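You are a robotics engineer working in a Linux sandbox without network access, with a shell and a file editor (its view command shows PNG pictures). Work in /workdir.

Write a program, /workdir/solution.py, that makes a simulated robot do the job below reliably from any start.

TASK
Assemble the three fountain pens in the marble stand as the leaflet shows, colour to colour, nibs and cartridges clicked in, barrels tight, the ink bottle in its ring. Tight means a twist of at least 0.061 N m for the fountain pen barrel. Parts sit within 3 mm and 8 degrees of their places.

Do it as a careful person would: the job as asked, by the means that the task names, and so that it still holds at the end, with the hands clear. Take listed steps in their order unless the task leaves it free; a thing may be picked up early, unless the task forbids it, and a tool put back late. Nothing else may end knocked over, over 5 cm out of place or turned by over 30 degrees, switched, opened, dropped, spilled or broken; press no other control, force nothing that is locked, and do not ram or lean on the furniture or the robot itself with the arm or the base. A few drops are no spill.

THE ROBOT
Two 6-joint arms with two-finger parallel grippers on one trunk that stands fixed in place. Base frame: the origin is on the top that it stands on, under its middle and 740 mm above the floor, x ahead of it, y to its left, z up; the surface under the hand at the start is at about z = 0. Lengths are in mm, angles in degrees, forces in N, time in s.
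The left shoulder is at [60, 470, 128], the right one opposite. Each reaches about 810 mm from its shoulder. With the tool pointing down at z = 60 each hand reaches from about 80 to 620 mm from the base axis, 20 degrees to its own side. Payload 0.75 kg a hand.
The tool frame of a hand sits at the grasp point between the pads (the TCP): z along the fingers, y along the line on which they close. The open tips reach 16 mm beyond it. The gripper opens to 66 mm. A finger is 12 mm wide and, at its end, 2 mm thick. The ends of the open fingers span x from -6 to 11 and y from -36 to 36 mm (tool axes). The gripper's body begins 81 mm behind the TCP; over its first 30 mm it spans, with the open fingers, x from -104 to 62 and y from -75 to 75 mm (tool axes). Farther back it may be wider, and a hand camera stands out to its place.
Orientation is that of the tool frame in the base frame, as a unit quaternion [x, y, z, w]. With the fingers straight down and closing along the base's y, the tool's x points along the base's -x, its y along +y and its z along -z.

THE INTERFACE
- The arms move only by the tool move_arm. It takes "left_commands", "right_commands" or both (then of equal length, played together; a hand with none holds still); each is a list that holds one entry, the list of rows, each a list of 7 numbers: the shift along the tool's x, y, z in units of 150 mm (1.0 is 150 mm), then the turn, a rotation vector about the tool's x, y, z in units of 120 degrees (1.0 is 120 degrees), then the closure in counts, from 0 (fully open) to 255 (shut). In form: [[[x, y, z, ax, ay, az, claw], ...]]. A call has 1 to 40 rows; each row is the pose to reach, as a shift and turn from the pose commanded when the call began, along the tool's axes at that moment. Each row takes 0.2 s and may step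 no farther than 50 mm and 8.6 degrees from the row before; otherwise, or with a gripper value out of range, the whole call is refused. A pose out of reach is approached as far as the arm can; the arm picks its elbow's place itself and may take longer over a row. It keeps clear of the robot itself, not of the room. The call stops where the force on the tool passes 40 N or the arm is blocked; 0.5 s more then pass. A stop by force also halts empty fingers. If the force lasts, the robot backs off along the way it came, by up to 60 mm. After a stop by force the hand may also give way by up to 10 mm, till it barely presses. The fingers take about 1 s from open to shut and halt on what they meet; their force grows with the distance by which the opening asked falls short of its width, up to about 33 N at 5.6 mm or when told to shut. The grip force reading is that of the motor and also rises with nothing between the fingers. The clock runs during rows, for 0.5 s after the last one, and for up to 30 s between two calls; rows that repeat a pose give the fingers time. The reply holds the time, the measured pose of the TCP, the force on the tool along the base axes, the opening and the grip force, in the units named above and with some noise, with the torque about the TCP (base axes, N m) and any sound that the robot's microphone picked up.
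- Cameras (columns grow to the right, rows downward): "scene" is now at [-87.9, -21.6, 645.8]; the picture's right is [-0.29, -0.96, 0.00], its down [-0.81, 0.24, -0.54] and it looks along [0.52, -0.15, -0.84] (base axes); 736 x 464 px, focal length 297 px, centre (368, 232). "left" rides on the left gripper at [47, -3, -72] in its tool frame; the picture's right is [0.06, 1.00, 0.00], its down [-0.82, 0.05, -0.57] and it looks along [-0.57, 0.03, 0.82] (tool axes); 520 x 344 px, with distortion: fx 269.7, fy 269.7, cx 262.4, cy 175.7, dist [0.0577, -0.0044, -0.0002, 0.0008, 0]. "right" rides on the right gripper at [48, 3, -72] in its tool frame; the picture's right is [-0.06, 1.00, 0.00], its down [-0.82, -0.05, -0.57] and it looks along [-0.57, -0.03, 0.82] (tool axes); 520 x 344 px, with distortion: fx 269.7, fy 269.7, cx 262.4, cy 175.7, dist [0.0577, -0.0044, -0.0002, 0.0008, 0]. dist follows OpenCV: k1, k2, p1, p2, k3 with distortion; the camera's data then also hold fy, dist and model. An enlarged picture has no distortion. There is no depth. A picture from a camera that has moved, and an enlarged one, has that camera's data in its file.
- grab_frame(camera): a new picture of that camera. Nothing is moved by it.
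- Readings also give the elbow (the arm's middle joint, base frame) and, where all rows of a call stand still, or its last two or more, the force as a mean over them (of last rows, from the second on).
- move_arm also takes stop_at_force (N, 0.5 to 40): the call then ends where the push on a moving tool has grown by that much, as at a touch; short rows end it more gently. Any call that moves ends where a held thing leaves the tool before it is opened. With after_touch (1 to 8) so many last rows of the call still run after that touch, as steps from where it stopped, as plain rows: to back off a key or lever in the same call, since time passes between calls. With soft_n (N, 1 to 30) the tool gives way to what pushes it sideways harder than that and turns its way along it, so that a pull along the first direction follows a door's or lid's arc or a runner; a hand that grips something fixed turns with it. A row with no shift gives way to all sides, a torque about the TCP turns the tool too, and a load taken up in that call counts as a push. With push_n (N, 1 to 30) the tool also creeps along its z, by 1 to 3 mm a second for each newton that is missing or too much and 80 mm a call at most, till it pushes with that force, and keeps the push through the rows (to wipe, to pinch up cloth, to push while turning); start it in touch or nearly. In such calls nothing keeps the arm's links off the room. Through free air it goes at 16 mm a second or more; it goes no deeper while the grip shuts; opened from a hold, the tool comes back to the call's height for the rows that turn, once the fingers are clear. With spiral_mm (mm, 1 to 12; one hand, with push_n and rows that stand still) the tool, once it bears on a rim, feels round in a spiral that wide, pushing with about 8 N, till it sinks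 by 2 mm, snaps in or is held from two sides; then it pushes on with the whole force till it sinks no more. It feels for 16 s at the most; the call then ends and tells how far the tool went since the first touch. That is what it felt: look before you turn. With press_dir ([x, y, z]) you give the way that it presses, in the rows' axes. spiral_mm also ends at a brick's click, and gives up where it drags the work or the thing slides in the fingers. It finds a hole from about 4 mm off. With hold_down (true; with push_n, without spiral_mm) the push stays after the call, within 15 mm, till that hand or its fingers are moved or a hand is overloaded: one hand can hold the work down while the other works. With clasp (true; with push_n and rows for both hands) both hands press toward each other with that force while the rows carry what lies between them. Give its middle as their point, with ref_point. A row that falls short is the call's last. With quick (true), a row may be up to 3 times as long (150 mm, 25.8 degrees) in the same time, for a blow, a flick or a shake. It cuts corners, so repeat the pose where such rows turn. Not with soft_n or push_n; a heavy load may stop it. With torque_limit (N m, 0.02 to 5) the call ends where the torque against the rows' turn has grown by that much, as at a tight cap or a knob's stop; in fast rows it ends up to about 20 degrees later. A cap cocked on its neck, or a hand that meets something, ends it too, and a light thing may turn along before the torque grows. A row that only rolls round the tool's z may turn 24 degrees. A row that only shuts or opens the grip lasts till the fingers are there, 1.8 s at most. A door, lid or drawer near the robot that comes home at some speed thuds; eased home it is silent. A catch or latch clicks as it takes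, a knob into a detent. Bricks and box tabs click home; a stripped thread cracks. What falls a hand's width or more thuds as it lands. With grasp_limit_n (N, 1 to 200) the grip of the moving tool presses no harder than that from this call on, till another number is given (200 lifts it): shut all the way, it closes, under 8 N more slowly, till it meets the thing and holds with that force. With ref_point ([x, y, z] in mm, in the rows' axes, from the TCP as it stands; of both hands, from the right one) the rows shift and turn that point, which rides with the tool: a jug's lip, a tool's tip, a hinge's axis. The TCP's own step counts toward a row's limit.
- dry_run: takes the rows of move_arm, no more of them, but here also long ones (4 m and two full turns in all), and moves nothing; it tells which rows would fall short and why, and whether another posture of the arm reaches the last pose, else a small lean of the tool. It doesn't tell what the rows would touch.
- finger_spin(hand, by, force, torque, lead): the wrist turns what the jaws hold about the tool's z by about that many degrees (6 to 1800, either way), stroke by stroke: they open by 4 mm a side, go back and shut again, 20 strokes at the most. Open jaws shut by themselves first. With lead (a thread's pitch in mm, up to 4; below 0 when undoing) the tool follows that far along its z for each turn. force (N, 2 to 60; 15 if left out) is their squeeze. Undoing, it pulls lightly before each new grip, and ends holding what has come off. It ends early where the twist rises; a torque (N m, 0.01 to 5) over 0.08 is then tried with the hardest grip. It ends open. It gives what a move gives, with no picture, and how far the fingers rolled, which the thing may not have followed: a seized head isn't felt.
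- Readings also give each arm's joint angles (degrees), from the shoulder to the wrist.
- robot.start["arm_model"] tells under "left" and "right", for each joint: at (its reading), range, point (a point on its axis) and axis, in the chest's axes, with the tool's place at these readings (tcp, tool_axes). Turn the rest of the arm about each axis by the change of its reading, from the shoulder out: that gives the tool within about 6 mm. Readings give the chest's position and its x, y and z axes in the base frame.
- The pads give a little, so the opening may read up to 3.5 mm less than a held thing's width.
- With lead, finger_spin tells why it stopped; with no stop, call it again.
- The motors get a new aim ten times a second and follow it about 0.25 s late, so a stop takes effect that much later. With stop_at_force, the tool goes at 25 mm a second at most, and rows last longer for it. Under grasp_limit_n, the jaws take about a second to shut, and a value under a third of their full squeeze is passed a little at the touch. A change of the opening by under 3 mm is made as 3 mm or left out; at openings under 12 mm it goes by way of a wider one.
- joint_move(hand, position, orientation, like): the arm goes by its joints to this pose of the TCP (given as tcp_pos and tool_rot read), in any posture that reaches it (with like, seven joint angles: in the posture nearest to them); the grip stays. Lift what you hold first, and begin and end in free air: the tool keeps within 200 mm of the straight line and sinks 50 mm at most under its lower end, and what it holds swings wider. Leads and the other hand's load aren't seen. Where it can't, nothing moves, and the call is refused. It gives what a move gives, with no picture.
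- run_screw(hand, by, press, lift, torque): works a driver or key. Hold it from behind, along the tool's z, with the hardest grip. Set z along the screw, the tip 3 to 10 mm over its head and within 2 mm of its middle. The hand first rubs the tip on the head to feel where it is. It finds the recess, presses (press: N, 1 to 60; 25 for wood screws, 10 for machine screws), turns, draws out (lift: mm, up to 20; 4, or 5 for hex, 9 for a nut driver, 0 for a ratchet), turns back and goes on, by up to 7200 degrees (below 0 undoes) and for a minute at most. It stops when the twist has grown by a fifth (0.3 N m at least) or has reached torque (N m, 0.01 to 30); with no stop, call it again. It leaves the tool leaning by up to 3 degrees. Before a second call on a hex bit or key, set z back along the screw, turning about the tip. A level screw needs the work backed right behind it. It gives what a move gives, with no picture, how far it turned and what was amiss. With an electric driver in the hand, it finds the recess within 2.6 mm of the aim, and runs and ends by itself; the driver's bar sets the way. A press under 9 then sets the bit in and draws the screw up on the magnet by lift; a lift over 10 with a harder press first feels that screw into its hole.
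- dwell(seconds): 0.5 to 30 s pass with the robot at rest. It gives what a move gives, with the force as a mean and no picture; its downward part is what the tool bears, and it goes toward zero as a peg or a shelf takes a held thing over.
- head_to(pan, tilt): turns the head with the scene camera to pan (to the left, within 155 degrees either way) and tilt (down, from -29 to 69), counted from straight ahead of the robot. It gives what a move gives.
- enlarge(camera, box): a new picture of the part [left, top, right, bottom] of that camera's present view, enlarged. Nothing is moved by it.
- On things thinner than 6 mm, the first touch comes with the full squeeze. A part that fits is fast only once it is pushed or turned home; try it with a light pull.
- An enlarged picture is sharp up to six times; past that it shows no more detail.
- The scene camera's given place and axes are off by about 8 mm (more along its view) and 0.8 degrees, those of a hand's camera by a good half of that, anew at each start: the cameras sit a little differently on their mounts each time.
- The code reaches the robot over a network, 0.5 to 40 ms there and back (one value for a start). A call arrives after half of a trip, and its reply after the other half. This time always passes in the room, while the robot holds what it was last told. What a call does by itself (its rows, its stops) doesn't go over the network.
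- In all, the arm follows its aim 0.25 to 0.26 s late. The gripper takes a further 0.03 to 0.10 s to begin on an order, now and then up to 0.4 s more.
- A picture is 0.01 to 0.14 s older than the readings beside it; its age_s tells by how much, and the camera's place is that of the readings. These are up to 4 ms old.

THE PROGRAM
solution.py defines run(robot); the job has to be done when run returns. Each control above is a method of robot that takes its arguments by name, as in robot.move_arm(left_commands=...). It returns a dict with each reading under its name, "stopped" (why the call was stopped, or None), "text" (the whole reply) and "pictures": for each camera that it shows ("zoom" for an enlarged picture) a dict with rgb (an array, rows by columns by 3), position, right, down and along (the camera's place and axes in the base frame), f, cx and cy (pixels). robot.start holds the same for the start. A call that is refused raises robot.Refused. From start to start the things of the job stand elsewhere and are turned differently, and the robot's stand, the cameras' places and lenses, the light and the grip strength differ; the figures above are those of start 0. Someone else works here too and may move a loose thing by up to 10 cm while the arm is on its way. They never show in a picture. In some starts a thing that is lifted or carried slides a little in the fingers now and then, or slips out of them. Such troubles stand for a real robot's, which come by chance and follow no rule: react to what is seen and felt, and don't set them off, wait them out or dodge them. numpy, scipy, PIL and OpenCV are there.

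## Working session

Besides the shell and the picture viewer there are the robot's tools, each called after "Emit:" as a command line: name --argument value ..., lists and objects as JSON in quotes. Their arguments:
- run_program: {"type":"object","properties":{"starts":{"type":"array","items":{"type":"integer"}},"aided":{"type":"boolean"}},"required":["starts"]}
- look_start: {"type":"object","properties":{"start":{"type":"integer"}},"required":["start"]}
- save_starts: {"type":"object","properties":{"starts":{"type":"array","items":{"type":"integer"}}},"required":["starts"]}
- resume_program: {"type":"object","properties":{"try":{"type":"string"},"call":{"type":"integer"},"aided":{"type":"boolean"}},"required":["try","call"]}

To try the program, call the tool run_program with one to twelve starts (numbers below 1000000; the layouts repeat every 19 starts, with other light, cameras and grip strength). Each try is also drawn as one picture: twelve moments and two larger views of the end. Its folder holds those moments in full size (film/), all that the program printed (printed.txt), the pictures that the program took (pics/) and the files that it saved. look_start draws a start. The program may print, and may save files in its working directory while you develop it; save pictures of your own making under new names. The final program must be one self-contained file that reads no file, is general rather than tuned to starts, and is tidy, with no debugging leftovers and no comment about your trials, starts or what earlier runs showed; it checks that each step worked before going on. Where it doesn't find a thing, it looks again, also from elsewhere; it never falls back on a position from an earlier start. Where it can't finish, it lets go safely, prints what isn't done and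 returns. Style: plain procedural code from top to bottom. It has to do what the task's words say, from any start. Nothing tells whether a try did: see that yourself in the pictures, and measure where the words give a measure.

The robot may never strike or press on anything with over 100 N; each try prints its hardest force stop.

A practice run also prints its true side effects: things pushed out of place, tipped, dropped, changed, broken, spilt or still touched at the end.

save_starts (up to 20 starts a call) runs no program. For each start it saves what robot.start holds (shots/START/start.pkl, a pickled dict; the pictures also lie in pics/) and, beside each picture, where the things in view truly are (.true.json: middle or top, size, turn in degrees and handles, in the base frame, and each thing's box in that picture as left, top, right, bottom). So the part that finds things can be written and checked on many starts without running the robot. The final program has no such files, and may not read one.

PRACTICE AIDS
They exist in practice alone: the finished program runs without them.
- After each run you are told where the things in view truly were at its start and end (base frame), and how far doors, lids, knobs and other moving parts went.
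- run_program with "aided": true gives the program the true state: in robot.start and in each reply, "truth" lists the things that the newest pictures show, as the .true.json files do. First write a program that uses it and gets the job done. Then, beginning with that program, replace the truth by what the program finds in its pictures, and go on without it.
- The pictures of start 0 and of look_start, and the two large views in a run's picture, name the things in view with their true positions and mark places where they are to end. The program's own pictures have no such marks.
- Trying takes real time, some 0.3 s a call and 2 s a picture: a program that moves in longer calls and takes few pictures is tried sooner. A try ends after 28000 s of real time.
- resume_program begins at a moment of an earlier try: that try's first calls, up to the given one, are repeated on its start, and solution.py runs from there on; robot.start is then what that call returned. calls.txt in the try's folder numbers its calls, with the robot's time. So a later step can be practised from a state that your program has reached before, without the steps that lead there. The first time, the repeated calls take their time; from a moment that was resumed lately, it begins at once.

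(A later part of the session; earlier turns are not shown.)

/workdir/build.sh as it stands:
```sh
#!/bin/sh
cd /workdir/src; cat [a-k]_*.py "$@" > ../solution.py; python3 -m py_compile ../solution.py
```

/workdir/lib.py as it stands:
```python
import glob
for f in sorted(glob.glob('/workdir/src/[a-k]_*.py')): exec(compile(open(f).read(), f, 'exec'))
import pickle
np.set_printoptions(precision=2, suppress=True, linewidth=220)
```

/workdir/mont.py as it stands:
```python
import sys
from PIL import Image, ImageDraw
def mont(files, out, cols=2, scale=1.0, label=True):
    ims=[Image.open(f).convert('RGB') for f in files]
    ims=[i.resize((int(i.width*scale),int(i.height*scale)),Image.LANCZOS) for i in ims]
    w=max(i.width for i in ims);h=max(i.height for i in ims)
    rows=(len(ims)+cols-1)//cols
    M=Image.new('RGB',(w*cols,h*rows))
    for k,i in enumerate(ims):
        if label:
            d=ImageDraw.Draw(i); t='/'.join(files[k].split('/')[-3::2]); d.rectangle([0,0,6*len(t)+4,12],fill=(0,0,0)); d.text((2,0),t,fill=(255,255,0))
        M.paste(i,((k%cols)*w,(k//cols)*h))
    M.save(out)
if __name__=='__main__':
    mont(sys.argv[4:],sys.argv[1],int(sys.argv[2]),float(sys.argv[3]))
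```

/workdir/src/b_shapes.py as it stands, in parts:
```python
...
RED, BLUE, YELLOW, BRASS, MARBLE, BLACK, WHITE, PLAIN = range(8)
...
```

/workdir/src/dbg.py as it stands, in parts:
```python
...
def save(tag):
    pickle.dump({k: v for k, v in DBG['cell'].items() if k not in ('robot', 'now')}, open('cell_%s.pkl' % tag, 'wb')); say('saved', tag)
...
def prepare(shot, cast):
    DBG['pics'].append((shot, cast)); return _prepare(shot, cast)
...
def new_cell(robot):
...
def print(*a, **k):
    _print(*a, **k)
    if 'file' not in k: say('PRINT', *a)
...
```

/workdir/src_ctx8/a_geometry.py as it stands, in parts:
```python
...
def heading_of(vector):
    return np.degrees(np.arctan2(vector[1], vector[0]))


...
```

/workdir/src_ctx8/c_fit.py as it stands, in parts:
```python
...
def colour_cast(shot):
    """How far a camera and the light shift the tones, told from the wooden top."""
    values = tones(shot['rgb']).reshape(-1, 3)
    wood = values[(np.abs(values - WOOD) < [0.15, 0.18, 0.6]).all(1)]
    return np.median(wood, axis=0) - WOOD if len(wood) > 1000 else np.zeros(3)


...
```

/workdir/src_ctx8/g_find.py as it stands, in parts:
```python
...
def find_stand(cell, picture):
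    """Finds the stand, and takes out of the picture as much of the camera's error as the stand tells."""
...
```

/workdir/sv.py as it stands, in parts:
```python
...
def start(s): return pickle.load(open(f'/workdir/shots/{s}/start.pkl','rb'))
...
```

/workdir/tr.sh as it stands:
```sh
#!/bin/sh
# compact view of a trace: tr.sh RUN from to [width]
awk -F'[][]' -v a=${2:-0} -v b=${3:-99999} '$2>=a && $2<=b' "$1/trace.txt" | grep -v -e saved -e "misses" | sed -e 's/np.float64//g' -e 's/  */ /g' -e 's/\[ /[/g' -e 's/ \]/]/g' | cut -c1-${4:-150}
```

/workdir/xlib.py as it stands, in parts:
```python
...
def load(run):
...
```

```bash
cd /workdir; ./build.sh; rm -rf src_ctx8; cp -r src src_ctx8; wc solution.py
```

```text
 1661 10918 82418 solution.py
```

Emit:
run_program --starts '[113,114,115,116,117,118,119,120,121,122,123,127]'

```text
start 113: the program ran to its end; ended at 1370 s after 786 calls; force stops 0; side effects: none; picture: runs/043_start113/film.png
truly, at the start (base frame, mm): marble pen stand middle [275.0, -26.0, 24.0], turned -86.0 degrees; fountain pen cap middle [220.0, 325.0, 29.0], turned -63.0 degrees; fountain pen cap middle [94.0, -52.0, 29.0], turned 180.0 degrees; fountain pen cap middle [378.0, 2.0, 29.0], turned -44.0 degrees; ink bottle middle [388.0, -113.0, 27.0], turned 1.0 degrees; nib section middle [122.0, 135.0, 44.0], turned 56.0 degrees; ink cartridge middle [294.0, -284.0, 37.0], turned 65.0 degrees; fountain pen barrel middle [365.0, -267.0, 57.0], turned 65.0 degrees; nib section middle [173.0, 209.0, 44.0], turned 56.0 degrees; ink cartridge middle [313.0, -243.0, 37.0], turned 65.0 degrees; fountain pen barrel middle [346.0, -308.0, 57.0], turned 65.0 degrees; nib section middle [148.0, 172.0, 44.0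], turned 56.0 degrees; ink cartridge middle [333.0, -202.0, 37.0], turned 65.0 degrees; fountain pen barrel middle [384.0, -227.0, 57.0], turned 65.0 degrees; cartridge holder middle [341.0, -256.0, 16.0], turned -115.0 degrees; nib holder middle [123.0, 189.0, 27.0], turned -124.0 degrees
truly, at the end (base frame, mm): marble pen stand middle [275.0, -26.0, 24.0], turned -86.0 degrees; fountain pen cap middle [275.0, 54.0, 53.0], turned -150.0 degrees; fountain pen cap middle [279.0, 2.0, 53.0], turned 89.0 degrees; fountain pen cap middle [283.0, -50.0, 53.0], turned -146.0 degrees; ink bottle middle [282.0, -107.0, 51.0], turned 21.0 degrees; fountain pen barrel middle [275.0, 54.0, 131.0], turned 79.0 degrees; ink cartridge middle [279.0, 2.0, 111.0], turned 21.0 degrees; fountain pen barrel middle [279.0, 2.0, 131.0], turned -25.0 degrees; ink cartridge middle [283.0, -50.0, 111.0], turned 25.0 degrees; fountain pen barrel middle [283.0, -50.0, 131.0], turned -17.0 degrees; letter block middle [247.0, 465.0, 21.0], turned -90.0 degrees; letter block middle [247.0, 515.0, 21.0], turned -90.0 degrees; letter block middle [313.0, 515.0, 21.0], turned -90.0 degrees; blue type tray middle [280.0, 490.0, 6.0], turned -90.0 degrees; thumb nut middle [405.0, 540.0, 7.0], turned 90.0 degrees; cartridge holder middle [340.0, -256.0, 16.0], turned -115.0 degrees
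The three pens and the bottle are in the stand.

start 114: the program ran to its end; ended at 1416 s after 771 calls; force stops 0; side effects: none; picture: runs/043_start114/film.png
truly, at the start (base frame, mm): marble pen stand middle [226.0, -106.0, 24.0], turned 169.0 degrees; fountain pen cap middle [418.0, 46.0, 29.0], turned -61.0 degrees; fountain pen cap middle [136.0, 99.0, 29.0], turned -67.0 degrees; fountain pen cap middle [102.0, 194.0, 29.0], turned -6.0 degrees; ink bottle middle [392.0, -366.0, 27.0], turned -49.0 degrees; nib section middle [404.0, 182.0, 44.0], turned 109.0 degrees; ink cartridge middle [119.0, -323.0, 37.0], turned 105.0 degrees; fountain pen barrel middle [163.0, -265.0, 57.0], turned 105.0 degrees; nib section middle [374.0, 266.0, 44.0], turned 109.0 degrees; ink cartridge middle [108.0, -279.0, 37.0], turned 105.0 degrees; fountain pen barrel middle [174.0, -308.0, 57.0], turned 105.0 degrees; nib section middle [389.0, 224.0, 44.0], turned 109.0 degrees; fountain pen barrel middle [151.0, -221.0, 57.0], turned 105.0 degrees; letter block middle [313.0, 515.0, 21.0], turned -90.0 degrees; thumb nut middle [405.0, 540.0, 7.0], turned 90.0 degrees; letter block middle [247.0, 465.0, 21.0], turned -90.0 degrees
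truly, at the end (base frame, mm): marble pen stand middle [226.0, -106.0, 24.0], turned 169.0 degrees; fountain pen cap middle [304.0, -126.0, 53.0], turned -133.0 degrees; fountain pen cap middle [253.0, -117.0, 53.0], turned 166.0 degrees; fountain pen cap middle [202.0, -107.0, 53.0], turned -131.0 degrees; ink bottle middle [146.0, -91.0, 51.0], turned -137.0 degrees; fountain pen barrel middle [304.0, -126.0, 131.0], turned 105.0 degrees; nib section middle [253.0, -117.0, 72.0], turned -25.0 degrees; fountain pen barrel middle [253.0, -117.0, 131.0], turned -30.0 degrees; nib section middle [202.0, -107.0, 72.0], turned 70.0 degrees; fountain pen barrel middle [202.0, -107.0, 131.0], turned -26.0 degrees; letter block middle [247.0, 465.0, 21.0], turned -90.0 degrees; letter block middle [247.0, 515.0, 21.0], turned -90.0 degrees; letter block middle [313.0, 515.0, 21.0], turned -90.0 degrees; blue type tray middle [280.0, 490.0, 6.0], turned -90.0 degrees; thumb nut middle [405.0, 540.0, 7.0], turned 90.0 degrees; cartridge holder middle [137.0, -272.0, 16.0], turned -75.0 degrees
The three pens and the bottle are in the stand.

start 115: the program ran to its end; ended at 1439 s after 796 calls; force stops 0; side effects: none; picture: runs/043_start115/film.png
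truly, at the start (base frame, mm): marble pen stand middle [294.0, -30.0, 24.0], turned -89.0 degrees; fountain pen cap middle [152.0, 173.0, 29.0], turned -117.0 degrees; fountain pen cap middle [168.0, -119.0, 29.0], turned -53.0 degrees; fountain pen cap middle [83.0, 0.0, 29.0], turned 92.0 degrees; ink bottle middle [430.0, -2.0, 27.0], turned -28.0 degrees; nib section middle [323.0, 185.0, 44.0], turned 80.0 degrees; ink cartridge middle [86.0, -274.0, 37.0], turned 85.0 degrees; fountain pen barrel middle [147.0, -235.0, 57.0], turned 85.0 degrees; nib section middle [339.0, 274.0, 44.0], turned 80.0 degrees; ink cartridge middle [90.0, -229.0, 37.0], turned 85.0 degrees; fountain pen barrel middle [143.0, -280.0, 57.0], turned 85.0 degrees; nib section middle [331.0, 229.0, 44.0], turned 80.0 degrees; ink cartridge middle [94.0, -185.0, 37.0], turned 85.0 degrees; fountain pen barrel middle [151.0, -190.0, 57.0], turned 85.0 degrees; letter block middle [313.0, 515.0, 21.0], turned -90.0 degrees; thumb nut middle [405.0, 540.0, 7.0], turned 90.0 degrees
truly, at the end (base frame, mm): marble pen stand middle [294.0, -30.0, 24.0], turned -89.0 degrees; fountain pen cap middle [298.0, 50.0, 53.0], turned 147.0 degrees; fountain pen cap middle [299.0, -2.0, 53.0], turned -154.0 degrees; fountain pen cap middle [300.0, -54.0, 53.0], turned 26.0 degrees; ink bottle middle [296.0, -111.0, 51.0], turned -11.0 degrees; fountain pen barrel middle [298.0, 50.0, 131.0], turned -153.0 degrees; fountain pen barrel middle [299.0, -2.0, 131.0], turned 141.0 degrees; fountain pen barrel middle [300.0, -54.0, 131.0], turned 5.0 degrees; letter block middle [247.0, 465.0, 21.0], turned -90.0 degrees; letter block middle [247.0, 515.0, 21.0], turned -90.0 degrees; letter block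 middle [313.0, 515.0, 21.0], turned -90.0 degrees; blue type tray middle [280.0, 490.0, 6.0], turned -90.0 degrees; thumb nut middle [405.0, 540.0, 7.0], turned 90.0 degrees; nib holder middle [302.0, 235.0, 27.0], turned -100.0 degrees; header stamp block middle [265.0, 720.0, 32.0], turned -90.0 degrees; cartridge holder middle [120.0, -232.0, 16.0], turned -96.0 degrees
The three pens and the bottle are in the stand.

start 116: the program ran to its end; ended at 1853 s after 1012 calls; force stops 0; side effects: none; picture: runs/043_start116/film.png
truly, at the start (base frame, mm): marble pen stand middle [157.0, -54.0, 24.0], turned -90.0 degrees; fountain pen cap middle [306.0, 256.0, 29.0], turned 126.0 degrees; fountain pen cap middle [262.0, 6.0, 29.0], turned 84.0 degrees; fountain pen cap middle [305.0, -33.0, 29.0], turned -174.0 degrees; ink bottle middle [342.0, -94.0, 27.0], turned -5.0 degrees; nib section middle [298.0, 91.0, 44.0], turned 84.0 degrees; ink cartridge middle [173.0, -345.0, 37.0], turned 113.0 degrees; fountain pen barrel middle [208.0, -282.0, 57.0], turned 113.0 degrees; nib section middle [308.0, 181.0, 44.0], turned 84.0 degrees; ink cartridge middle [155.0, -304.0, 37.0], turned 113.0 degrees; fountain pen barrel middle [225.0, -323.0, 57.0], turned 113.0 degrees; nib section middle [303.0, 136.0, 44.0], turned 84.0 degrees; ink cartridge middle [138.0, -262.0, 37.0], turned 113.0 degrees; fountain pen barrel middle [191.0, -240.0, 57.0], turned 113.0 degrees; letter block middle [313.0, 515.0, 21.0], turned -90.0 degrees; thumb nut middle [405.0, 540.0, 7.0], turned 90.0 degrees
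truly, at the end (base frame, mm): marble pen stand middle [157.0, -54.0, 24.0], turned -90.0 degrees; fountain pen cap middle [163.0, 26.0, 53.0], turned 29.0 degrees; fountain pen cap middle [163.0, -26.0, 53.0], turned 86.0 degrees; fountain pen cap middle [163.0, -78.0, 53.0], turned 86.0 degrees; ink bottle middle [158.0, -135.0, 51.0], turned 100.0 degrees; fountain pen barrel middle [163.0, 26.0, 131.0], turned 25.0 degrees; fountain pen barrel middle [163.0, -26.0, 131.0], turned 82.0 degrees; fountain pen barrel middle [163.0, -78.0, 131.0], turned 18.0 degrees; letter block middle [247.0, 465.0, 21.0], turned -90.0 degrees; letter block middle [247.0, 515.0, 21.0], turned -90.0 degrees; letter block middle [313.0, 515.0, 21.0], turned -90.0 degrees; blue type tray middle [280.0, 490.0, 6.0], turned -90.0 degrees; cartridge holder middle [183.0, -292.0, 16.0], turned -68.0 degrees; thumb nut middle [405.0, 540.0, 7.0], turned 90.0 degrees; header stamp block middle [265.0, 720.0, 32.0], turned -90.0 degrees; clamp frame middle [370.0, 720.0, 18.0], turned -90.0 degrees
blue cap: something is in the way of the fingers
blue cap: something is in the way of the fingers
blue cap: something is in the way of the fingers
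blue cap: something is in the way of the fingers
blue cap: something is in the way of the fingers
blue cap: something is in the way of the fingers
blue cap: something is in the way of the fingers
The three pens and the bottle are in the stand.

start 117: the program ran to its end; ended at 1416 s after 769 calls; force stops 0; side effects: none; picture: runs/043_start117/film.png
truly, at the start (base frame, mm): marble pen stand middle [317.0, -51.0, 24.0], turned 116.0 degrees; fountain pen cap middle [126.0, -17.0, 29.0], turned 93.0 degrees; fountain pen cap middle [107.0, -77.0, 29.0], turned -153.0 degrees; fountain pen cap middle [197.0, 18.0, 29.0], turned -129.0 degrees; ink bottle middle [363.0, -310.0, 27.0], turned 50.0 degrees; nib section middle [183.0, 155.0, 44.0], turned 96.0 degrees; ink cartridge middle [225.0, -310.0, 37.0], turned 90.0 degrees; fountain pen barrel middle [282.0, -265.0, 57.0], turned 90.0 degrees; nib section middle [174.0, 245.0, 44.0], turned 96.0 degrees; ink cartridge middle [225.0, -265.0, 37.0], turned 90.0 degrees; fountain pen barrel middle [282.0, -310.0, 57.0], turned 90.0 degrees; nib section middle [179.0, 200.0, 44.0], turned 96.0 degrees; ink cartridge middle [225.0, -220.0, 37.0], turned 90.0 degrees; fountain pen barrel middle [282.0, -220.0, 57.0], turned 90.0 degrees; letter block middle [313.0, 515.0, 21.0], turned -90.0 degrees; thumb nut middle [405.0, 540.0, 7.0], turned 90.0 degrees
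truly, at the end (base frame, mm): marble pen stand middle [317.0, -51.0, 24.0], turned 116.0 degrees; fountain pen cap middle [346.0, -126.0, 53.0], turned 174.0 degrees; fountain pen cap middle [324.0, -79.0, 53.0], turned -63.0 degrees; fountain pen cap middle [301.0, -32.0, 53.0], turned -9.0 degrees; ink bottle middle [280.0, 22.0, 51.0], turned -45.0 degrees; fountain pen barrel middle [346.0, -126.0, 131.0], turned -156.0 degrees; fountain pen barrel middle [324.0, -79.0, 131.0], turned -153.0 degrees; fountain pen barrel middle [301.0, -32.0, 131.0], turned 141.0 degrees; letter block middle [247.0, 465.0, 21.0], turned -90.0 degrees; letter block middle [247.0, 515.0, 21.0], turned -90.0 degrees; letter block middle [313.0, 515.0, 21.0], turned -90.0 degrees; blue type tray middle [280.0, 490.0, 6.0], turned -90.0 degrees; thumb nut middle [405.0, 540.0, 7.0], turned 90.0 degrees; cartridge holder middle [255.0, -265.0, 16.0], turned -90.0 degrees; header stamp block middle [265.0, 720.0, 32.0], turned -90.0 degrees; nib holder middle [149.0, 197.0, 27.0], turned -84.0 degrees
The three pens and the bottle are in the stand.

start 118: the program ran to its end; ended at 1384 s after 785 calls; force stops 0; side effects: none; picture: runs/043_start118/film.png
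truly, at the start (base frame, mm): marble pen stand middle [249.0, -51.0, 24.0], turned -76.0 degrees; fountain pen cap middle [420.0, 187.0, 29.0], turned 98.0 degrees; fountain pen cap middle [374.0, -113.0, 29.0], turned 140.0 degrees; fountain pen cap middle [327.0, 163.0, 29.0], turned -118.0 degrees; ink bottle middle [82.0, -39.0, 27.0], turned -5.0 degrees; nib section middle [184.0, 138.0, 44.0], turned 85.0 degrees; ink cartridge middle [266.0, -309.0, 37.0], turned 74.0 degrees; fountain pen barrel middle [333.0, -281.0, 57.0], turned 74.0 degrees; nib section middle [193.0, 228.0, 44.0], turned 85.0 degrees; ink cartridge middle [278.0, -265.0, 37.0], turned 74.0 degrees; fountain pen barrel middle [320.0, -324.0, 57.0], turned 74.0 degrees; nib section middle [189.0, 183.0, 44.0], turned 85.0 degrees; ink cartridge middle [290.0, -222.0, 37.0], turned 74.0 degrees; fountain pen barrel middle [345.0, -238.0, 57.0], turned 74.0 degrees; nib holder middle [159.0, 186.0, 27.0], turned -95.0 degrees; cartridge holder middle [307.0, -274.0, 16.0], turned -106.0 degrees
truly, at the end (base frame, mm): marble pen stand middle [249.0, -50.0, 24.0], turned -76.0 degrees; fountain pen cap middle [236.0, 29.0, 53.0], turned -16.0 degrees; fountain pen cap middle [248.0, -22.0, 53.0], turned 103.0 degrees; fountain pen cap middle [261.0, -72.0, 53.0], turned 159.0 degrees; ink bottle middle [268.0, -130.0, 51.0], turned -22.0 degrees; fountain pen barrel middle [236.0, 29.0, 131.0], turned 27.0 degrees; fountain pen barrel middle [248.0, -22.0, 131.0], turned 12.0 degrees; fountain pen barrel middle [261.0, -72.0, 131.0], turned -2.0 degrees; letter block middle [247.0, 465.0, 21.0], turned -90.0 degrees; letter block middle [247.0, 515.0, 21.0], turned -90.0 degrees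; letter block middle [313.0, 515.0, 21.0], turned -90.0 degrees; blue type tray middle [280.0, 490.0, 6.0], turned -90.0 degrees; thumb nut middle [405.0, 540.0, 7.0], turned 90.0 degrees; cartridge holder middle [306.0, -273.0, 16.0], turned -106.0 degrees; header stamp block middle [265.0, 720.0, 32.0], turned -90.0 degrees; clamp frame middle [370.0, 720.0, 18.0], turned -90.0 degrees
The three pens and the bottle are in the stand.

start 119: the program ran to its end; ended at 1428 s after 774 calls; force stops 0; side effects: none; picture: runs/043_start119/film.png
truly, at the start (base frame, mm): marble pen stand middle [302.0, -43.0, 24.0], turned 148.0 degrees; fountain pen cap middle [107.0, -26.0, 29.0], turned -50.0 degrees; fountain pen cap middle [131.0, 69.0, 29.0], turned 30.0 degrees; fountain pen cap middle [388.0, 142.0, 29.0], turned -58.0 degrees; ink bottle middle [318.0, -198.0, 27.0], turned 5.0 degrees; nib section middle [283.0, 126.0, 44.0], turned 96.0 degrees; ink cartridge middle [141.0, -322.0, 37.0], turned 98.0 degrees; fountain pen barrel middle [191.0, -269.0, 57.0], turned 98.0 degrees; nib section middle [273.0, 216.0, 44.0], turned 96.0 degrees; ink cartridge middle [135.0, -278.0, 37.0], turned 98.0 degrees; fountain pen barrel middle [197.0, -314.0, 57.0], turned 98.0 degrees; nib section middle [278.0, 171.0, 44.0], turned 96.0 degrees; ink cartridge middle [128.0, -233.0, 37.0], turned 98.0 degrees; fountain pen barrel middle [184.0, -225.0, 57.0], turned 98.0 degrees; letter block middle [313.0, 515.0, 21.0], turned -90.0 degrees; thumb nut middle [405.0, 540.0, 7.0], turned 90.0 degrees
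truly, at the end (base frame, mm): marble pen stand middle [302.0, -43.0, 24.0], turned 148.0 degrees; fountain pen cap middle [367.0, -90.0, 53.0], turned 86.0 degrees; fountain pen cap middle [323.0, -63.0, 53.0], turned -152.0 degrees; fountain pen cap middle [279.0, -36.0, 53.0], turned -97.0 degrees; ink bottle middle [233.0, 1.0, 51.0], turned -131.0 degrees; nib section middle [367.0, -90.0, 72.0], turned 18.0 degrees; fountain pen barrel middle [367.0, -90.0, 131.0], turned -120.0 degrees; fountain pen barrel middle [323.0, -63.0, 131.0], turned -106.0 degrees; fountain pen barrel middle [279.0, -36.0, 131.0], turned 62.0 degrees; letter block middle [247.0, 465.0, 21.0], turned -90.0 degrees; letter block middle [247.0, 515.0, 21.0], turned -90.0 degrees; letter block middle [313.0, 515.0, 21.0], turned -90.0 degrees; blue type tray middle [280.0, 490.0, 6.0], turned -90.0 degrees; thumb nut middle [405.0, 540.0, 7.0], turned 90.0 degrees; cartridge holder middle [164.0, -274.0, 16.0], turned -82.0 degrees; header stamp block middle [265.0, 720.0, 32.0], turned -90.0 degrees
The three pens and the bottle are in the stand.

start 120: the program ran to its end; ended at 1441 s after 798 calls; force stops 0; side effects: none; picture: runs/043_start120/film.png
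truly, at the start (base frame, mm): marble pen stand middle [320.0, -11.0, 24.0], turned 26.0 degrees; fountain pen cap middle [93.0, -14.0, 29.0], turned 170.0 degrees; fountain pen cap middle [167.0, 142.0, 29.0], turned 51.0 degrees; fountain pen cap middle [104.0, 174.0, 29.0], turned 157.0 degrees; ink bottle middle [216.0, -159.0, 27.0], turned -53.0 degrees; nib section middle [363.0, 172.0, 44.0], turned 70.0 degrees; ink cartridge middle [224.0, -359.0, 37.0], turned 100.0 degrees; fountain pen barrel middle [272.0, -305.0, 57.0], turned 100.0 degrees; nib section middle [393.0, 257.0, 44.0], turned 70.0 degrees; ink cartridge middle [216.0, -315.0, 37.0], turned 100.0 degrees; fountain pen barrel middle [280.0, -349.0, 57.0], turned 100.0 degrees; nib section middle [378.0, 214.0, 44.0], turned 70.0 degrees; ink cartridge middle [209.0, -270.0, 37.0], turned 100.0 degrees; fountain pen barrel middle [265.0, -261.0, 57.0], turned 100.0 degrees; letter block middle [313.0, 515.0, 21.0], turned -90.0 degrees; thumb nut middle [405.0, 540.0, 7.0], turned 90.0 degrees
truly, at the end (base frame, mm): marble pen stand middle [320.0, -11.0, 24.0], turned 26.0 degrees; fountain pen cap middle [246.0, -41.0, 53.0], turned -158.0 degrees; fountain pen cap middle [292.0, -18.0, 53.0], turned 81.0 degrees; fountain pen cap middle [339.0, 5.0, 53.0], turned -159.0 degrees; ink bottle middle [394.0, 25.0, 51.0], turned -117.0 degrees; fountain pen barrel middle [246.0, -41.0, 131.0], turned 119.0 degrees; nib section middle [292.0, -18.0, 72.0], turned -88.0 degrees; fountain pen barrel middle [292.0, -18.0, 131.0], turned -59.0 degrees; fountain pen barrel middle [339.0, 5.0, 131.0], turned 46.0 degrees; letter block middle [247.0, 465.0, 21.0], turned -90.0 degrees; letter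 block middle [247.0, 515.0, 21.0], turned -90.0 degrees; letter block middle [313.0, 515.0, 21.0], turned -90.0 degrees; blue type tray middle [280.0, 490.0, 6.0], turned -90.0 degrees; cartridge holder middle [246.0, -310.0, 16.0], turned -80.0 degrees; thumb nut middle [405.0, 540.0, 7.0], turned 90.0 degrees; header stamp block middle [265.0, 720.0, 32.0], turned -90.0 degrees
The three pens and the bottle are in the stand.

start 121: the program ran to its end; ended at 1440 s after 797 calls; force stops 0; side effects: none; picture: runs/043_start121/film.png
truly, at the start (base frame, mm): marble pen stand middle [250.0, 0.0, 24.0], turned -100.0 degrees; fountain pen cap middle [361.0, 302.0, 29.0], turned -108.0 degrees; fountain pen cap middle [338.0, 5.0, 29.0], turned -27.0 degrees; fountain pen cap middle [349.0, 174.0, 29.0], turned -178.0 degrees; ink bottle middle [364.0, -107.0, 27.0], turned -169.0 degrees; nib section middle [254.0, 198.0, 44.0], turned 74.0 degrees; ink cartridge middle [241.0, -276.0, 37.0], turned 84.0 degrees; fountain pen barrel middle [302.0, -238.0, 57.0], turned 84.0 degrees; nib section middle [278.0, 284.0, 44.0], turned 74.0 degrees; ink cartridge middle [245.0, -231.0, 37.0], turned 84.0 degrees; fountain pen barrel middle [297.0, -282.0, 57.0], turned 84.0 degrees; nib section middle [266.0, 241.0, 44.0], turned 74.0 degrees; ink cartridge middle [250.0, -187.0, 37.0], turned 84.0 degrees; fountain pen barrel middle [307.0, -193.0, 57.0], turned 84.0 degrees; cartridge holder middle [275.0, -235.0, 16.0], turned -96.0 degrees; fountain pen leaflet middle [586.0, 26.0, 133.0], turned -89.0 degrees
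truly, at the end (base frame, mm): marble pen stand middle [250.0, 0.0, 24.0], turned -100.0 degrees; fountain pen cap middle [269.0, 78.0, 53.0], turned 136.0 degrees; fountain pen cap middle [260.0, 27.0, 53.0], turned -165.0 degrees; fountain pen cap middle [252.0, -25.0, 53.0], turned 75.0 degrees; ink bottle middle [236.0, -81.0, 51.0], turned -164.0 degrees; nib section middle [269.0, 78.0, 72.0], turned 32.0 degrees; fountain pen barrel middle [269.0, 78.0, 131.0], turned 118.0 degrees; fountain pen barrel middle [260.0, 27.0, 131.0], turned 31.0 degrees; fountain pen barrel middle [252.0, -25.0, 131.0], turned 8.0 degrees; letter block middle [247.0, 515.0, 21.0], turned -90.0 degrees; letter block middle [247.0, 565.0, 21.0], turned -90.0 degrees; letter block middle [313.0, 565.0, 21.0], turned -90.0 degrees; blue type tray middle [280.0, 540.0, 6.0], turned -90.0 degrees; nib holder middle [237.0, 249.0, 27.0], turned -106.0 degrees; thumb nut middle [405.0, 590.0, 7.0], turned 90.0 degrees; cartridge holder middle [275.0, -235.0, 16.0], turned -96.0 degrees
The three pens and the bottle are in the stand.

start 122: the program ran to its end; ended at 1451 s after 806 calls; force stops 0; side effects: none; picture: runs/043_start122/film.png
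truly, at the start (base frame, mm): marble pen stand middle [200.0, 41.0, 24.0], turned -175.0 degrees; fountain pen cap middle [156.0, -115.0, 29.0], turned 96.0 degrees; fountain pen cap middle [330.0, 142.0, 29.0], turned 47.0 degrees; fountain pen cap middle [254.0, -96.0, 29.0], turned 135.0 degrees; ink bottle middle [384.0, -103.0, 27.0], turned 16.0 degrees; nib section middle [257.0, 152.0, 44.0], turned 99.0 degrees; ink cartridge middle [328.0, -289.0, 37.0], turned 125.0 degrees; fountain pen barrel middle [348.0, -220.0, 57.0], turned 125.0 degrees; nib section middle [243.0, 241.0, 44.0], turned 99.0 degrees; ink cartridge middle [302.0, -253.0, 37.0], turned 125.0 degrees; fountain pen barrel middle [374.0, -257.0, 57.0], turned 125.0 degrees; nib section middle [250.0, 196.0, 44.0], turned 99.0 degrees; ink cartridge middle [276.0, -216.0, 37.0], turned 125.0 degrees; fountain pen barrel middle [322.0, -183.0, 57.0], turned 125.0 degrees; letter block middle [313.0, 515.0, 21.0], turned -90.0 degrees; thumb nut middle [405.0, 540.0, 7.0], turned 90.0 degrees
truly, at the end (base frame, mm): marble pen stand middle [200.0, 41.0, 24.0], turned -175.0 degrees; fountain pen cap middle [228.0, 37.0, 53.0], turned -121.0 degrees; fountain pen cap middle [176.0, 33.0, 53.0], turned -59.0 degrees; ink bottle middle [117.0, 35.0, 51.0], turned 20.0 degrees; fountain pen barrel middle [280.0, 42.0, 131.0], turned 69.0 degrees; fountain pen barrel middle [228.0, 37.0, 131.0], turned 140.0 degrees; fountain pen barrel middle [176.0, 33.0, 131.0], turned -9.0 degrees; letter block middle [247.0, 465.0, 21.0], turned -90.0 degrees; letter block middle [247.0, 515.0, 21.0], turned -90.0 degrees; letter block middle [313.0, 515.0, 21.0], turned -90.0 degrees; blue type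 tray middle [280.0, 490.0, 6.0], turned -90.0 degrees; thumb nut middle [405.0, 540.0, 7.0], turned 90.0 degrees; header stamp block middle [265.0, 720.0, 32.0], turned -90.0 degrees; cartridge holder middle [326.0, -236.0, 16.0], turned -55.0 degrees; nib holder middle [220.0, 193.0, 27.0], turned -81.0 degrees; clamp frame middle [370.0, 720.0, 18.0], turned -90.0 degrees
The three pens and the bottle are in the stand.

start 123: the program ran to its end; ended at 1439 s after 835 calls; force stops 0; side effects: none; picture: runs/043_start123/film.png
truly, at the start (base frame, mm): marble pen stand middle [308.0, -1.0, 24.0], turned -179.0 degrees; fountain pen cap middle [416.0, 278.0, 29.0], turned 144.0 degrees; fountain pen cap middle [394.0, -100.0, 29.0], turned -80.0 degrees; fountain pen cap middle [366.0, 73.0, 29.0], turned -4.0 degrees; ink bottle middle [129.0, -71.0, 27.0], turned 171.0 degrees; nib section middle [189.0, 159.0, 44.0], turned 110.0 degrees; ink cartridge middle [282.0, -235.0, 37.0], turned 106.0 degrees; fountain pen barrel middle [324.0, -177.0, 57.0], turned 106.0 degrees; nib section middle [159.0, 243.0, 44.0], turned 110.0 degrees; ink cartridge middle [269.0, -192.0, 37.0], turned 106.0 degrees; fountain pen barrel middle [336.0, -220.0, 57.0], turned 106.0 degrees; nib section middle [174.0, 201.0, 44.0], turned 110.0 degrees; ink cartridge middle [257.0, -149.0, 37.0], turned 106.0 degrees; fountain pen barrel middle [312.0, -133.0, 57.0], turned 106.0 degrees; cartridge holder middle [298.0, -184.0, 16.0], turned -74.0 degrees; nib holder middle [146.0, 191.0, 27.0], turned -70.0 degrees
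truly, at the end (base frame, mm): marble pen stand middle [308.0, -1.0, 24.0], turned -179.0 degrees; fountain pen cap middle [284.0, -7.0, 53.0], turned 177.0 degrees; ink bottle middle [226.0, -2.0, 51.0], turned 38.0 degrees; fountain pen barrel middle [388.0, -5.0, 131.0], turned 72.0 degrees; ink cartridge middle [336.0, -6.0, 111.0], turned -61.0 degrees; fountain pen barrel middle [336.0, -6.0, 131.0], turned 125.0 degrees; fountain pen barrel middle [284.0, -7.0, 131.0], turned -48.0 degrees; letter block middle [247.0, 465.0, 21.0], turned -90.0 degrees; letter block middle [247.0, 515.0, 21.0], turned -90.0 degrees; letter block middle [313.0, 515.0, 21.0], turned -90.0 degrees; blue type tray middle [280.0, 490.0, 6.0], turned -90.0 degrees; thumb nut middle [405.0, 540.0, 7.0], turned 90.0 degrees; header stamp block middle [265.0, 720.0, 32.0], turned -90.0 degrees; clamp frame middle [370.0, 720.0, 18.0], turned -90.0 degrees; nib holder middle [146.0, 191.0, 27.0], turned -70.0 degrees; cartridge holder middle [298.0, -184.0, 16.0], turned -74.0 degrees
The three pens and the bottle are in the stand.

start 127: the program ran to its end; ended at 1541 s after 816 calls; force stops 0; side effects: none; picture: runs/043_start127/film.png
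truly, at the start (base frame, mm): marble pen stand middle [28.0, -204.0, 24.0], turned -81.0 degrees; fountain pen cap middle [505.0, 180.0, 29.0], turned 24.0 degrees; fountain pen cap middle [281.0, -127.0, 29.0], turned -62.0 degrees; fountain pen cap middle [255.0, 25.0, 29.0], turned -19.0 degrees; ink bottle middle [269.0, -39.0, 27.0], turned 45.0 degrees; nib section middle [267.0, 175.0, 44.0], turned 77.0 degrees; ink cartridge middle [269.0, -318.0, 37.0], turned 103.0 degrees; fountain pen barrel middle [314.0, -261.0, 57.0], turned 103.0 degrees; nib section middle [287.0, 263.0, 44.0], turned 77.0 degrees; ink cartridge middle [258.0, -274.0, 37.0], turned 103.0 degrees; fountain pen barrel middle [324.0, -305.0, 57.0], turned 103.0 degrees; nib section middle [277.0, 219.0, 44.0], turned 77.0 degrees; ink cartridge middle [248.0, -230.0, 37.0], turned 103.0 degrees; fountain pen barrel middle [303.0, -217.0, 57.0], turned 103.0 degrees; letter block middle [313.0, 515.0, 21.0], turned -90.0 degrees; thumb nut middle [405.0, 540.0, 7.0], turned 90.0 degrees
truly, at the end (base frame, mm): marble pen stand middle [28.0, -204.0, 24.0], turned -81.0 degrees; fountain pen cap middle [21.0, -125.0, 53.0], turned -85.0 degrees; fountain pen cap middle [30.0, -176.0, 53.0], turned -83.0 degrees; fountain pen cap middle [38.0, -227.0, 53.0], turned 36.0 degrees; ink bottle middle [41.0, -285.0, 51.0], turned -50.0 degrees; fountain pen barrel middle [21.0, -125.0, 131.0], turned 4.0 degrees; fountain pen barrel middle [30.0, -176.0, 131.0], turned 81.0 degrees; fountain pen barrel middle [38.0, -227.0, 131.0], turned 65.0 degrees; letter block middle [247.0, 465.0, 21.0], turned -90.0 degrees; letter block middle [247.0, 515.0, 21.0], turned -90.0 degrees;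 letter block middle [313.0, 515.0, 21.0], turned -90.0 degrees; blue type tray middle [280.0, 490.0, 6.0], turned -90.0 degrees; thumb nut middle [405.0, 540.0, 7.0], turned 90.0 degrees; cartridge holder middle [287.0, -267.0, 16.0], turned -76.0 degrees; header stamp block middle [265.0, 720.0, 32.0], turned -90.0 degrees; nib holder middle [248.0, 225.0, 27.0], turned -103.0 degrees
The three pens and the bottle are in the stand.
```

```bash
cd /workdir; ./build.sh dbg.py; ls runs/043_start116/pics | wc -l; ls runs/043_start116/pics | sed -n '50,110p' | grep png | tr '\n' ' '
```

```text
416
037_zoom.png 041_zoom.png 042_zoom.png 043_zoom.png 046_zoom.png 049_zoom.png 052_zoom.png 056_zoom.png 057_zoom.png 058_zoom.png 059_zoom.png 065_zoom.png 066_zoom.png 067_zoom.png 068_zoom.png 072_zoom.png 073_zoom.png 074_zoom.png 075_zoom.png 079_zoom.png 080_zoom.png 085_zoom.png 086_zoom.png 088_zoom.png 089_zoom.png 091_zoom.png 092_zoom.png 096_zoom.png 097_zoom.png 098_zoom.png 101_zoom.png 
```

Emit:
run_program --starts '[116]'

```text
start 116: the program ran to its end; ended at 1692 s after 877 calls; force stops 0; side effects: none; picture: runs/044_start116/film.png
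truly, at the start (base frame, mm): marble pen stand middle [157.0, -54.0, 24.0], turned -90.0 degrees; fountain pen cap middle [306.0, 256.0, 29.0], turned 126.0 degrees; fountain pen cap middle [262.0, 6.0, 29.0], turned 84.0 degrees; fountain pen cap middle [305.0, -33.0, 29.0], turned -174.0 degrees; ink bottle middle [342.0, -94.0, 27.0], turned -5.0 degrees; nib section middle [298.0, 91.0, 44.0], turned 84.0 degrees; ink cartridge middle [173.0, -345.0, 37.0], turned 113.0 degrees; fountain pen barrel middle [208.0, -282.0, 57.0], turned 113.0 degrees; nib section middle [308.0, 181.0, 44.0], turned 84.0 degrees; ink cartridge middle [155.0, -304.0, 37.0], turned 113.0 degrees; fountain pen barrel middle [225.0, -323.0, 57.0], turned 113.0 degrees; nib section middle [303.0, 136.0, 44.0], turned 84.0 degrees; ink cartridge middle [138.0, -262.0, 37.0], turned 113.0 degrees; fountain pen barrel middle [191.0, -240.0, 57.0], turned 113.0 degrees; letter block middle [313.0, 515.0, 21.0], turned -90.0 degrees; thumb nut middle [405.0, 540.0, 7.0], turned 90.0 degrees
truly, at the end (base frame, mm): marble pen stand middle [157.0, -54.0, 24.0], turned -90.0 degrees; fountain pen cap middle [163.0, 26.0, 53.0], turned 25.0 degrees; fountain pen cap middle [163.0, -26.0, 53.0], turned -33.0 degrees; fountain pen cap middle [163.0, -78.0, 53.0], turned 89.0 degrees; ink bottle middle [157.0, -135.0, 51.0], turned 102.0 degrees; fountain pen barrel middle [163.0, 26.0, 131.0], turned 19.0 degrees; fountain pen barrel middle [163.0, -26.0, 131.0], turned 19.0 degrees; fountain pen barrel middle [163.0, -78.0, 131.0], turned 22.0 degrees; letter block middle [247.0, 465.0, 21.0], turned -90.0 degrees; letter block middle [247.0, 515.0, 21.0], turned -90.0 degrees; letter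 block middle [313.0, 515.0, 21.0], turned -90.0 degrees; blue type tray middle [280.0, 490.0, 6.0], turned -90.0 degrees; cartridge holder middle [183.0, -292.0, 16.0], turned -67.0 degrees; thumb nut middle [405.0, 540.0, 7.0], turned 90.0 degrees; header stamp block middle [265.0, 720.0, 32.0], turned -90.0 degrees; clamp frame middle [370.0, 720.0, 18.0], turned -90.0 degrees
The three pens and the bottle are in the stand.
```

```bash
cd /workdir; ./tr.sh runs/044_start116 50 150 170; awk '$1>=80 && $1<=175 {printf "%s:%s ", $1, substr($4,1,4)}' runs/043_start116/calls.txt
```

```text
[50] sightings 0s 0.44 [158. -333.1 53.] up | 0.40 [203.6 -278.6 53.] up | 0.39 [199.6 -267.6 53.] up |
[50] truth
[50] sightings 20s 0.34 [257.7 -314.9 25.3] head -75 |
[50] truth
[57] sightings 8s 0.51 [129.2 34.2 25.3] head 105 | 0.48 [138.2 16.9 25.3] head 119 | 0.46 [133. 15.8 25.3] head 105 |
[57] truth
[63] sightings 0s 1.29 [309.3 256.1 29.] up | 0.91 [318.5 267.2 29.] up | 0.63 [331.8 282.9 29.] up |
[63] truth
[67] look #7 red cap m0.90 L312 moved [-0.2 -1.9 -1.5] lean [-0.1 0.4] yaw 5.8 
[67] plan_grasp left around 30 tilt 0 cost 0.5
[83] look #10 stand m0.94 L1380 moved [-1.2 -18.3 3.5] lean [-2.3 3.2] yaw 1.8 
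[85] look #11 stand m0.95 L1273 moved [1.2 -0.1 -1.3] lean [-0.5 0.] yaw 0.2 
[87] look #12 stand m0.87 L1341 moved [0.3 1.3 -1.1] lean [0.7 -0.1] yaw 0.1 
[89] look #13 stand m0.94 L1318 moved [0.3 -0.7 -0.7] lean [-0.5 0.1] yaw -0.1 
[89] calibrate left error [0.4 0.3 -0.2 -1.5 3.7 1.8 11.3 -1.4 -0.3] mount [-5.1 1. -3.2 -0.1 0.7 0.]
[94] look #14 red cap m0.99 L193 moved [-3.1 -1.7 1.] lean [0.2 -0.3] yaw 0.6 
[94] plan_grasp left around 30 tilt 0 cost 0.0
[98] look #15 red cap m0.96 L203 moved [-0.1 -0.3 0.1] lean [0.2 -0.3] yaw 0.0 
[104] creep left -0.0: -0.2,0.3,-0 -0.5,0.7,-1 -0.1,0.3,0 -0.2,0.3,0 -0.4,0.7,0
[106] side_view off [16. 0. 4.] worth 347
[108] look #16 stand m0.92 L613 moved [-0.6 -0.1 -0.2] lean [0.1 -0.2] yaw 0.0 
[109] load #17 m0.88 tip moved [0.7 0.4 -0.5] turn [-0.5 -0.2 -0.1] 
[123] creep left 3.0: 0.0,1.0,-1 0.1,0.4,-0 0.1,0.7,-1 0.4,-0.4,-0 -0.9,0.5,-0 -0.4,0.3,0 -0.2,0.4,0 0.1,0.7,-1 -0.1,0.6,-0 0.1,0.6,0 0.0,0.6,-0 0.1,0.8,0 0.1,0.9,-3
[123] lower [0.9 -0.1 0. 0.2 -0.8 -0.2] F [1.1 -9.8 11.4] w 15.5 g 33
[127] look #18 red cap m0.98 L165 moved [-0.4 0.3 0.1] lean [-0.2 -0.2] yaw 0.1 
[127] === blue cap t=233 real 156
[127] plan_grasp left around 30 tilt 0 cost 0.0
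[131] look #19 blue cap m0.54 L187 moved [-4.4 -28.2 0.4] lean [1.1 0.2] yaw 15.0 
[131] plan_grasp left around 30 tilt 0 cost 0.0
[135] look #20 blue cap m0.95 L201 moved [0.4 -0.1 -0.2] lean [0.2 -0.3] yaw 9.6 
[141] creep left -0.2: -0.3,-0.0,-1 -0.6,0.6,-1 -0.5,0.7,-0 0.6,0.1,-0 0.6,0.2,0
[143] side_view off [16. 0. 4.] worth 344
[145] look #21 stand m0.95 L578 moved [-0.3 -0.3 0.4] lean [0.2 -0.1] yaw -0.0 
[146] load #22 m0.88 tip moved [0.8 0.1 1.7] turn [-0.1 -0.1 -0.2] 
80:move 81:enla 82:enla 83:enla 84:move 85:enla 86:move 87:enla 88:move 89:enla 90:move 91:move 92:move 93:enla 94:enla 95:move 96:move 97:move 98:enla 99:move 100:move 101:move 102:move 103:move 104:move 105:move 106:move 107:move 108:enla 109:enla 110:move 111:move 112:move 113:move 114:move 115:move 116:move 117:move 118:move 119:move 120:move 121:move 122:move 123:move 124:move 125:move 126:move 127:enla 128:move 129:move 130:enla 131:enla 132:move 133:move 134:move 135:enla 136:move 137:move 138:move 139:dwel 140:move 141:move 142:move 143:join 144:move 145:join 146:move 147:join 148:move 149:move 150:enla 151:enla 152:move 153:move 154:move 155:enla 156:move 157:move 158:move 159:dwel 160:move 161:join 162:move 163:move 164:move 165:join 166:move 167:move 168:move 169:enla 170:enla 171:move 172:move 173:move 174:enla 175:move 
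```

```bash
cd /workdir; ./tr.sh runs/044_start116 0 50 170; cat runs/044_start116/printed.txt; python3 mont.py tmp/m.png 4 0.6 $(for n in 130 131 135 150 151 155 169 174; do echo runs/043_start116/pics/${n}_zoom.png; done)
```

```text
[19] === red cap t=24 real 25
[38] look #3 stand m0.53 L994 moved [-8.7 9.5 1.7] lean [1.1 -1.8] yaw -1.8 
[40] look #4 stand m0.84 L1281 moved [1. -0.1 -0.8] lean [-0.4 -0.] yaw 0.1 
[42] look #5 stand m0.81 L1264 moved [0.4 1.2 0.1] lean [0.4 -0.1] yaw -0.1 
[44] look #6 stand m0.84 L1653 moved [-0.4 0.5 1.] lean [0.5 0.1] yaw 0.0 
[44] calibrate right error [0. 0. 0.5 -1.4 1.2 -1.1 3.4 2.2 1.2] mount [1.3 -4.1 -0.4 0.1 0.4 0.5]
[50] sightings 0s 0.44 [158. -333.1 53.] up | 0.40 [203.6 -278.6 53.] up | 0.39 [199.6 -267.6 53.] up |
[50] truth
[50] sightings 20s 0.34 [257.7 -314.9 25.3] head -75 |
[50] truth
The three pens and the bottle are in the stand.Traceback (most recent call last):
  File "/workdir/mont.py", line 15, in <module>
    mont(sys.argv[4:],sys.argv[1],int(sys.argv[2]),float(sys.argv[3]))
    ~~~~^^^^^^^^^^^^^^^^^^^^^^^^^^^^^^^^^^^^^^^^^^^^^^^^^^^^^^^^^^^^^^
  File "/workdir/mont.py", line 4, in mont
    ims=[Image.open(f).convert('RGB') for f in files]
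         ~~~~~~~~~~^^^
    fp = builtins.open(filename, "rb")
FileNotFoundError: [Errno 2] No such file or directory: 'runs/043_start116/pics/131_zoom.png'
```

View /workdir/tmp/m.png

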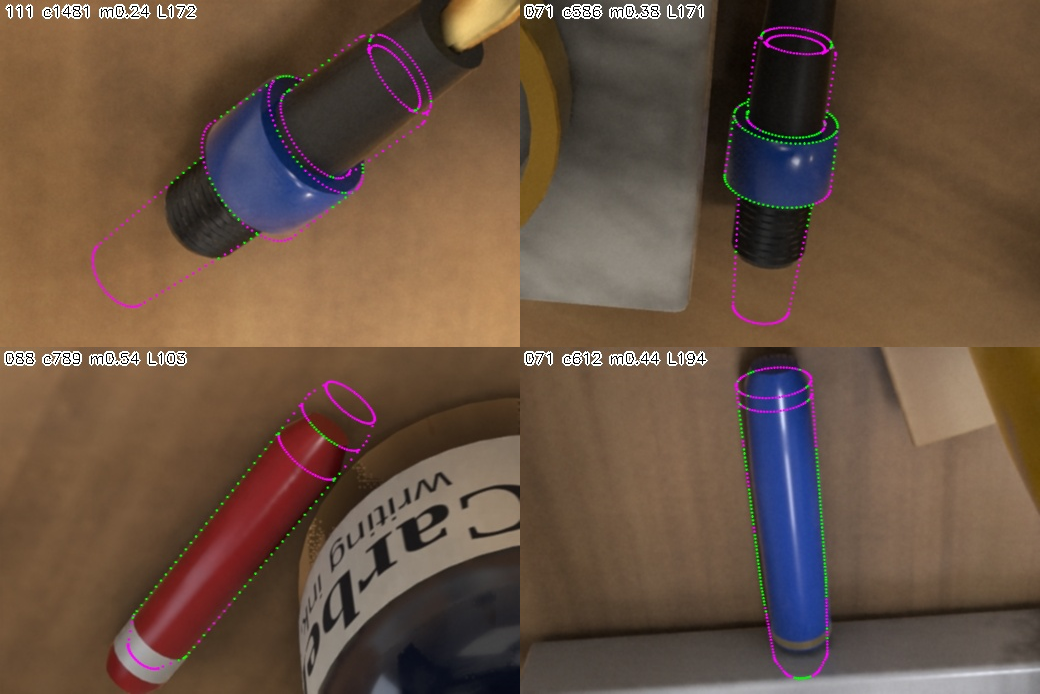

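```bash
cd /workdir; ls runs/043_start116/pics | grep png | sed -n '1,16p;55,75p' | tr '\n' ' '; head -22 runs/043_start116/calls.txt | awk '{printf "%s:%s ", $1, substr($4,1,4)}'; cat s1.py | head -30; cat sv.py
```

```text
000_left.png 000_right.png 000_scene.png 007_zoom.png 008_zoom.png 009_zoom.png 010_zoom.png 013_zoom.png 014_zoom.png 015_zoom.png 016_zoom.png 019_zoom.png 020_zoom.png 021_zoom.png 022_zoom.png 024_zoom.png 101_zoom.png 1036_zoom.png 1039_zoom.png 103_zoom.png 1040_zoom.png 1045_zoom.png 1055_zoom.png 1056_zoom.png 1069_zoom.png 106_zoom.png 111_zoom.png 112_zoom.png 117_zoom.png 129_zoom.png 130_zoom.png 150_zoom.png 153_zoom.png 154_zoom.png 159_zoom.png 175_zoom.png 176_zoom.png 1:move 2:join 3:move 4:join 5:head 6:enla 7:enla 8:enla 9:enla 10:head 11:enla 12:enla 13:enla 14:enla 15:head 16:enla 17:enla 18:enla 19:enla 20:head 21:enla 22:enla from sv import *
import sys,time
NAME=dict(cap='pen cap',nib='nib section',cartridge='ink cartridge',barrel='barrel',bottle='ink bottle')
class R: pass
if __name__=='__main__':
  for s in map(int,sys.argv[1:]):
    t0=time.time(); p=picture(s); T=truth(s); R.start=start(s); cell=new_cell(R); find_stand(cell,p); cell['leaflet']['pose']=find_leaflet(p); survey(cell,p); st=cell['stand']
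    ts=[t for t in T if 'stand' in t['name']][0]; d=st['pose'][:2,3]-ts['centre'][:2]; E=[]
    for part in cell['parts']:
        tt=np.array([t['centre'][:2] for t in T if NAME[part['kind']] in t['name']]+[[1e3,1e3]])
        E.append(-1 if part['pose'] is None else int(norm(tt-(part['pose'][:2,3]-d),axis=1).min()))
    print(s,E,[(round(heading_of(h['pose'][:3,0]))) for h in cell['things'] if h['kind']=='holder'],round(time.time()-t0),flush=True)
    pickle.dump({k:v for k,v in cell.items() if k not in('now','robot','first_pictures')},open(f'tmp/cell{s}.pkl','wb'))
from lib import *
import glob, json
def mosaic(s):
    rows=pickle.load(open(glob.glob(f'/workdir/runs/01[89]_start{s}/tiles.pkl')[0],'rb')); a=rows[0][0]
    return {**a,'rgb':np.vstack([np.hstack([t['rgb'] for t in r]) for r in rows])}
def truth(s):
    T={}
    for f in glob.glob(f'/workdir/shots/{s}/pics/*.true.json'):
        for t in json.load(open(f))['things']: T[(t['name'],tuple(t['centre']))]=t
    return list(T.values())
def start(s): return pickle.load(open(f'/workdir/shots/{s}/start.pkl','rb'))
def picture(s): return prepare(mosaic(s),colour_cast(start(s)['pictures']['scene']))
```

```bash
cd /workdir; cat > hp.py <<'E'
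"""Head picture of a run, put together again offline."""
exec(open('lib.py').read())
import json,glob,os
from PIL import Image
def shot(f):
    j=json.load(open(f[:-4]+'.json')); j=j.get('camera_data',j); return {**j,'rgb':np.array(Image.open(f).convert('RGB'))}
def zooms(d): return sorted(glob.glob(d+'/pics/*_zoom.png'),key=lambda f:int(os.path.basename(f).split('_')[0]))
def head(d,k=0):
    S=[shot(f) for f in zooms(d)[4*k:4*k+4]]
    return prepare({**S[0],'rgb':np.vstack([np.hstack([S[0]['rgb'],S[1]['rgb']]),np.hstack([S[2]['rgb'],S[3]['rgb']])])},colour_cast(shot(d+'/pics/000_scene.png')))
START=pickle.load(open('shots/0/start.pkl','rb'))
class R: start=START
E
cat runs/043_start116/pics/007_zoom.json | head -c 600; python3 - <<'E'
exec(open('hp.py').read())
d='runs/043_start116'; p=head(d); print(colour_cast(shot(d+'/pics/000_scene.png')))
_f=fit
def fit(*a,**k):
    r=_f(*a,**k); print('  m%.2f'%r['match'],(p['pose']@r['pose'])[:3,3],heading_of((p['pose']@r['pose'])[:3,0])); return r
cell=new_cell(R); print(find_stand(cell,p))
m=p['maps']; a=np.clip(p['rgb'],0,255).astype(np.uint8); b=(255*np.dstack([m[WHITE],m[MARBLE],m[BRASS]])).astype(np.uint8)
Image.fromarray(np.vstack([a,b])).resize((920,1160)).save('tmp/m.png')
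E
```

```text
{"position": [-96.3, -0.0, 635.3], "right": [0.0002, -1.0, 0.0], "down": [-0.9137, -0.0001, -0.4065], "along": [0.4065, 0.0001, -0.9137], "f": 999.6, "cx": 735.8, "cy": 464.0, "age_s": 0.033}[-0.03  0.01  0.1 ]
  m0.10 [324.04 473.46  -0.85] -179.59503903831907
  m0.08 [322.23 471.24   2.54] 0.5254972931934998
  m0.12 [307.34 549.12  -1.24] 90.85038390377834
  m0.08 [307.12 548.95  -0.46] -89.11699320386268
  m0.09 [143.14 -56.96   0.17] 106.20487016731275
  m0.23 [136.99 -59.94   5.86] -73.0227481722532
False
```

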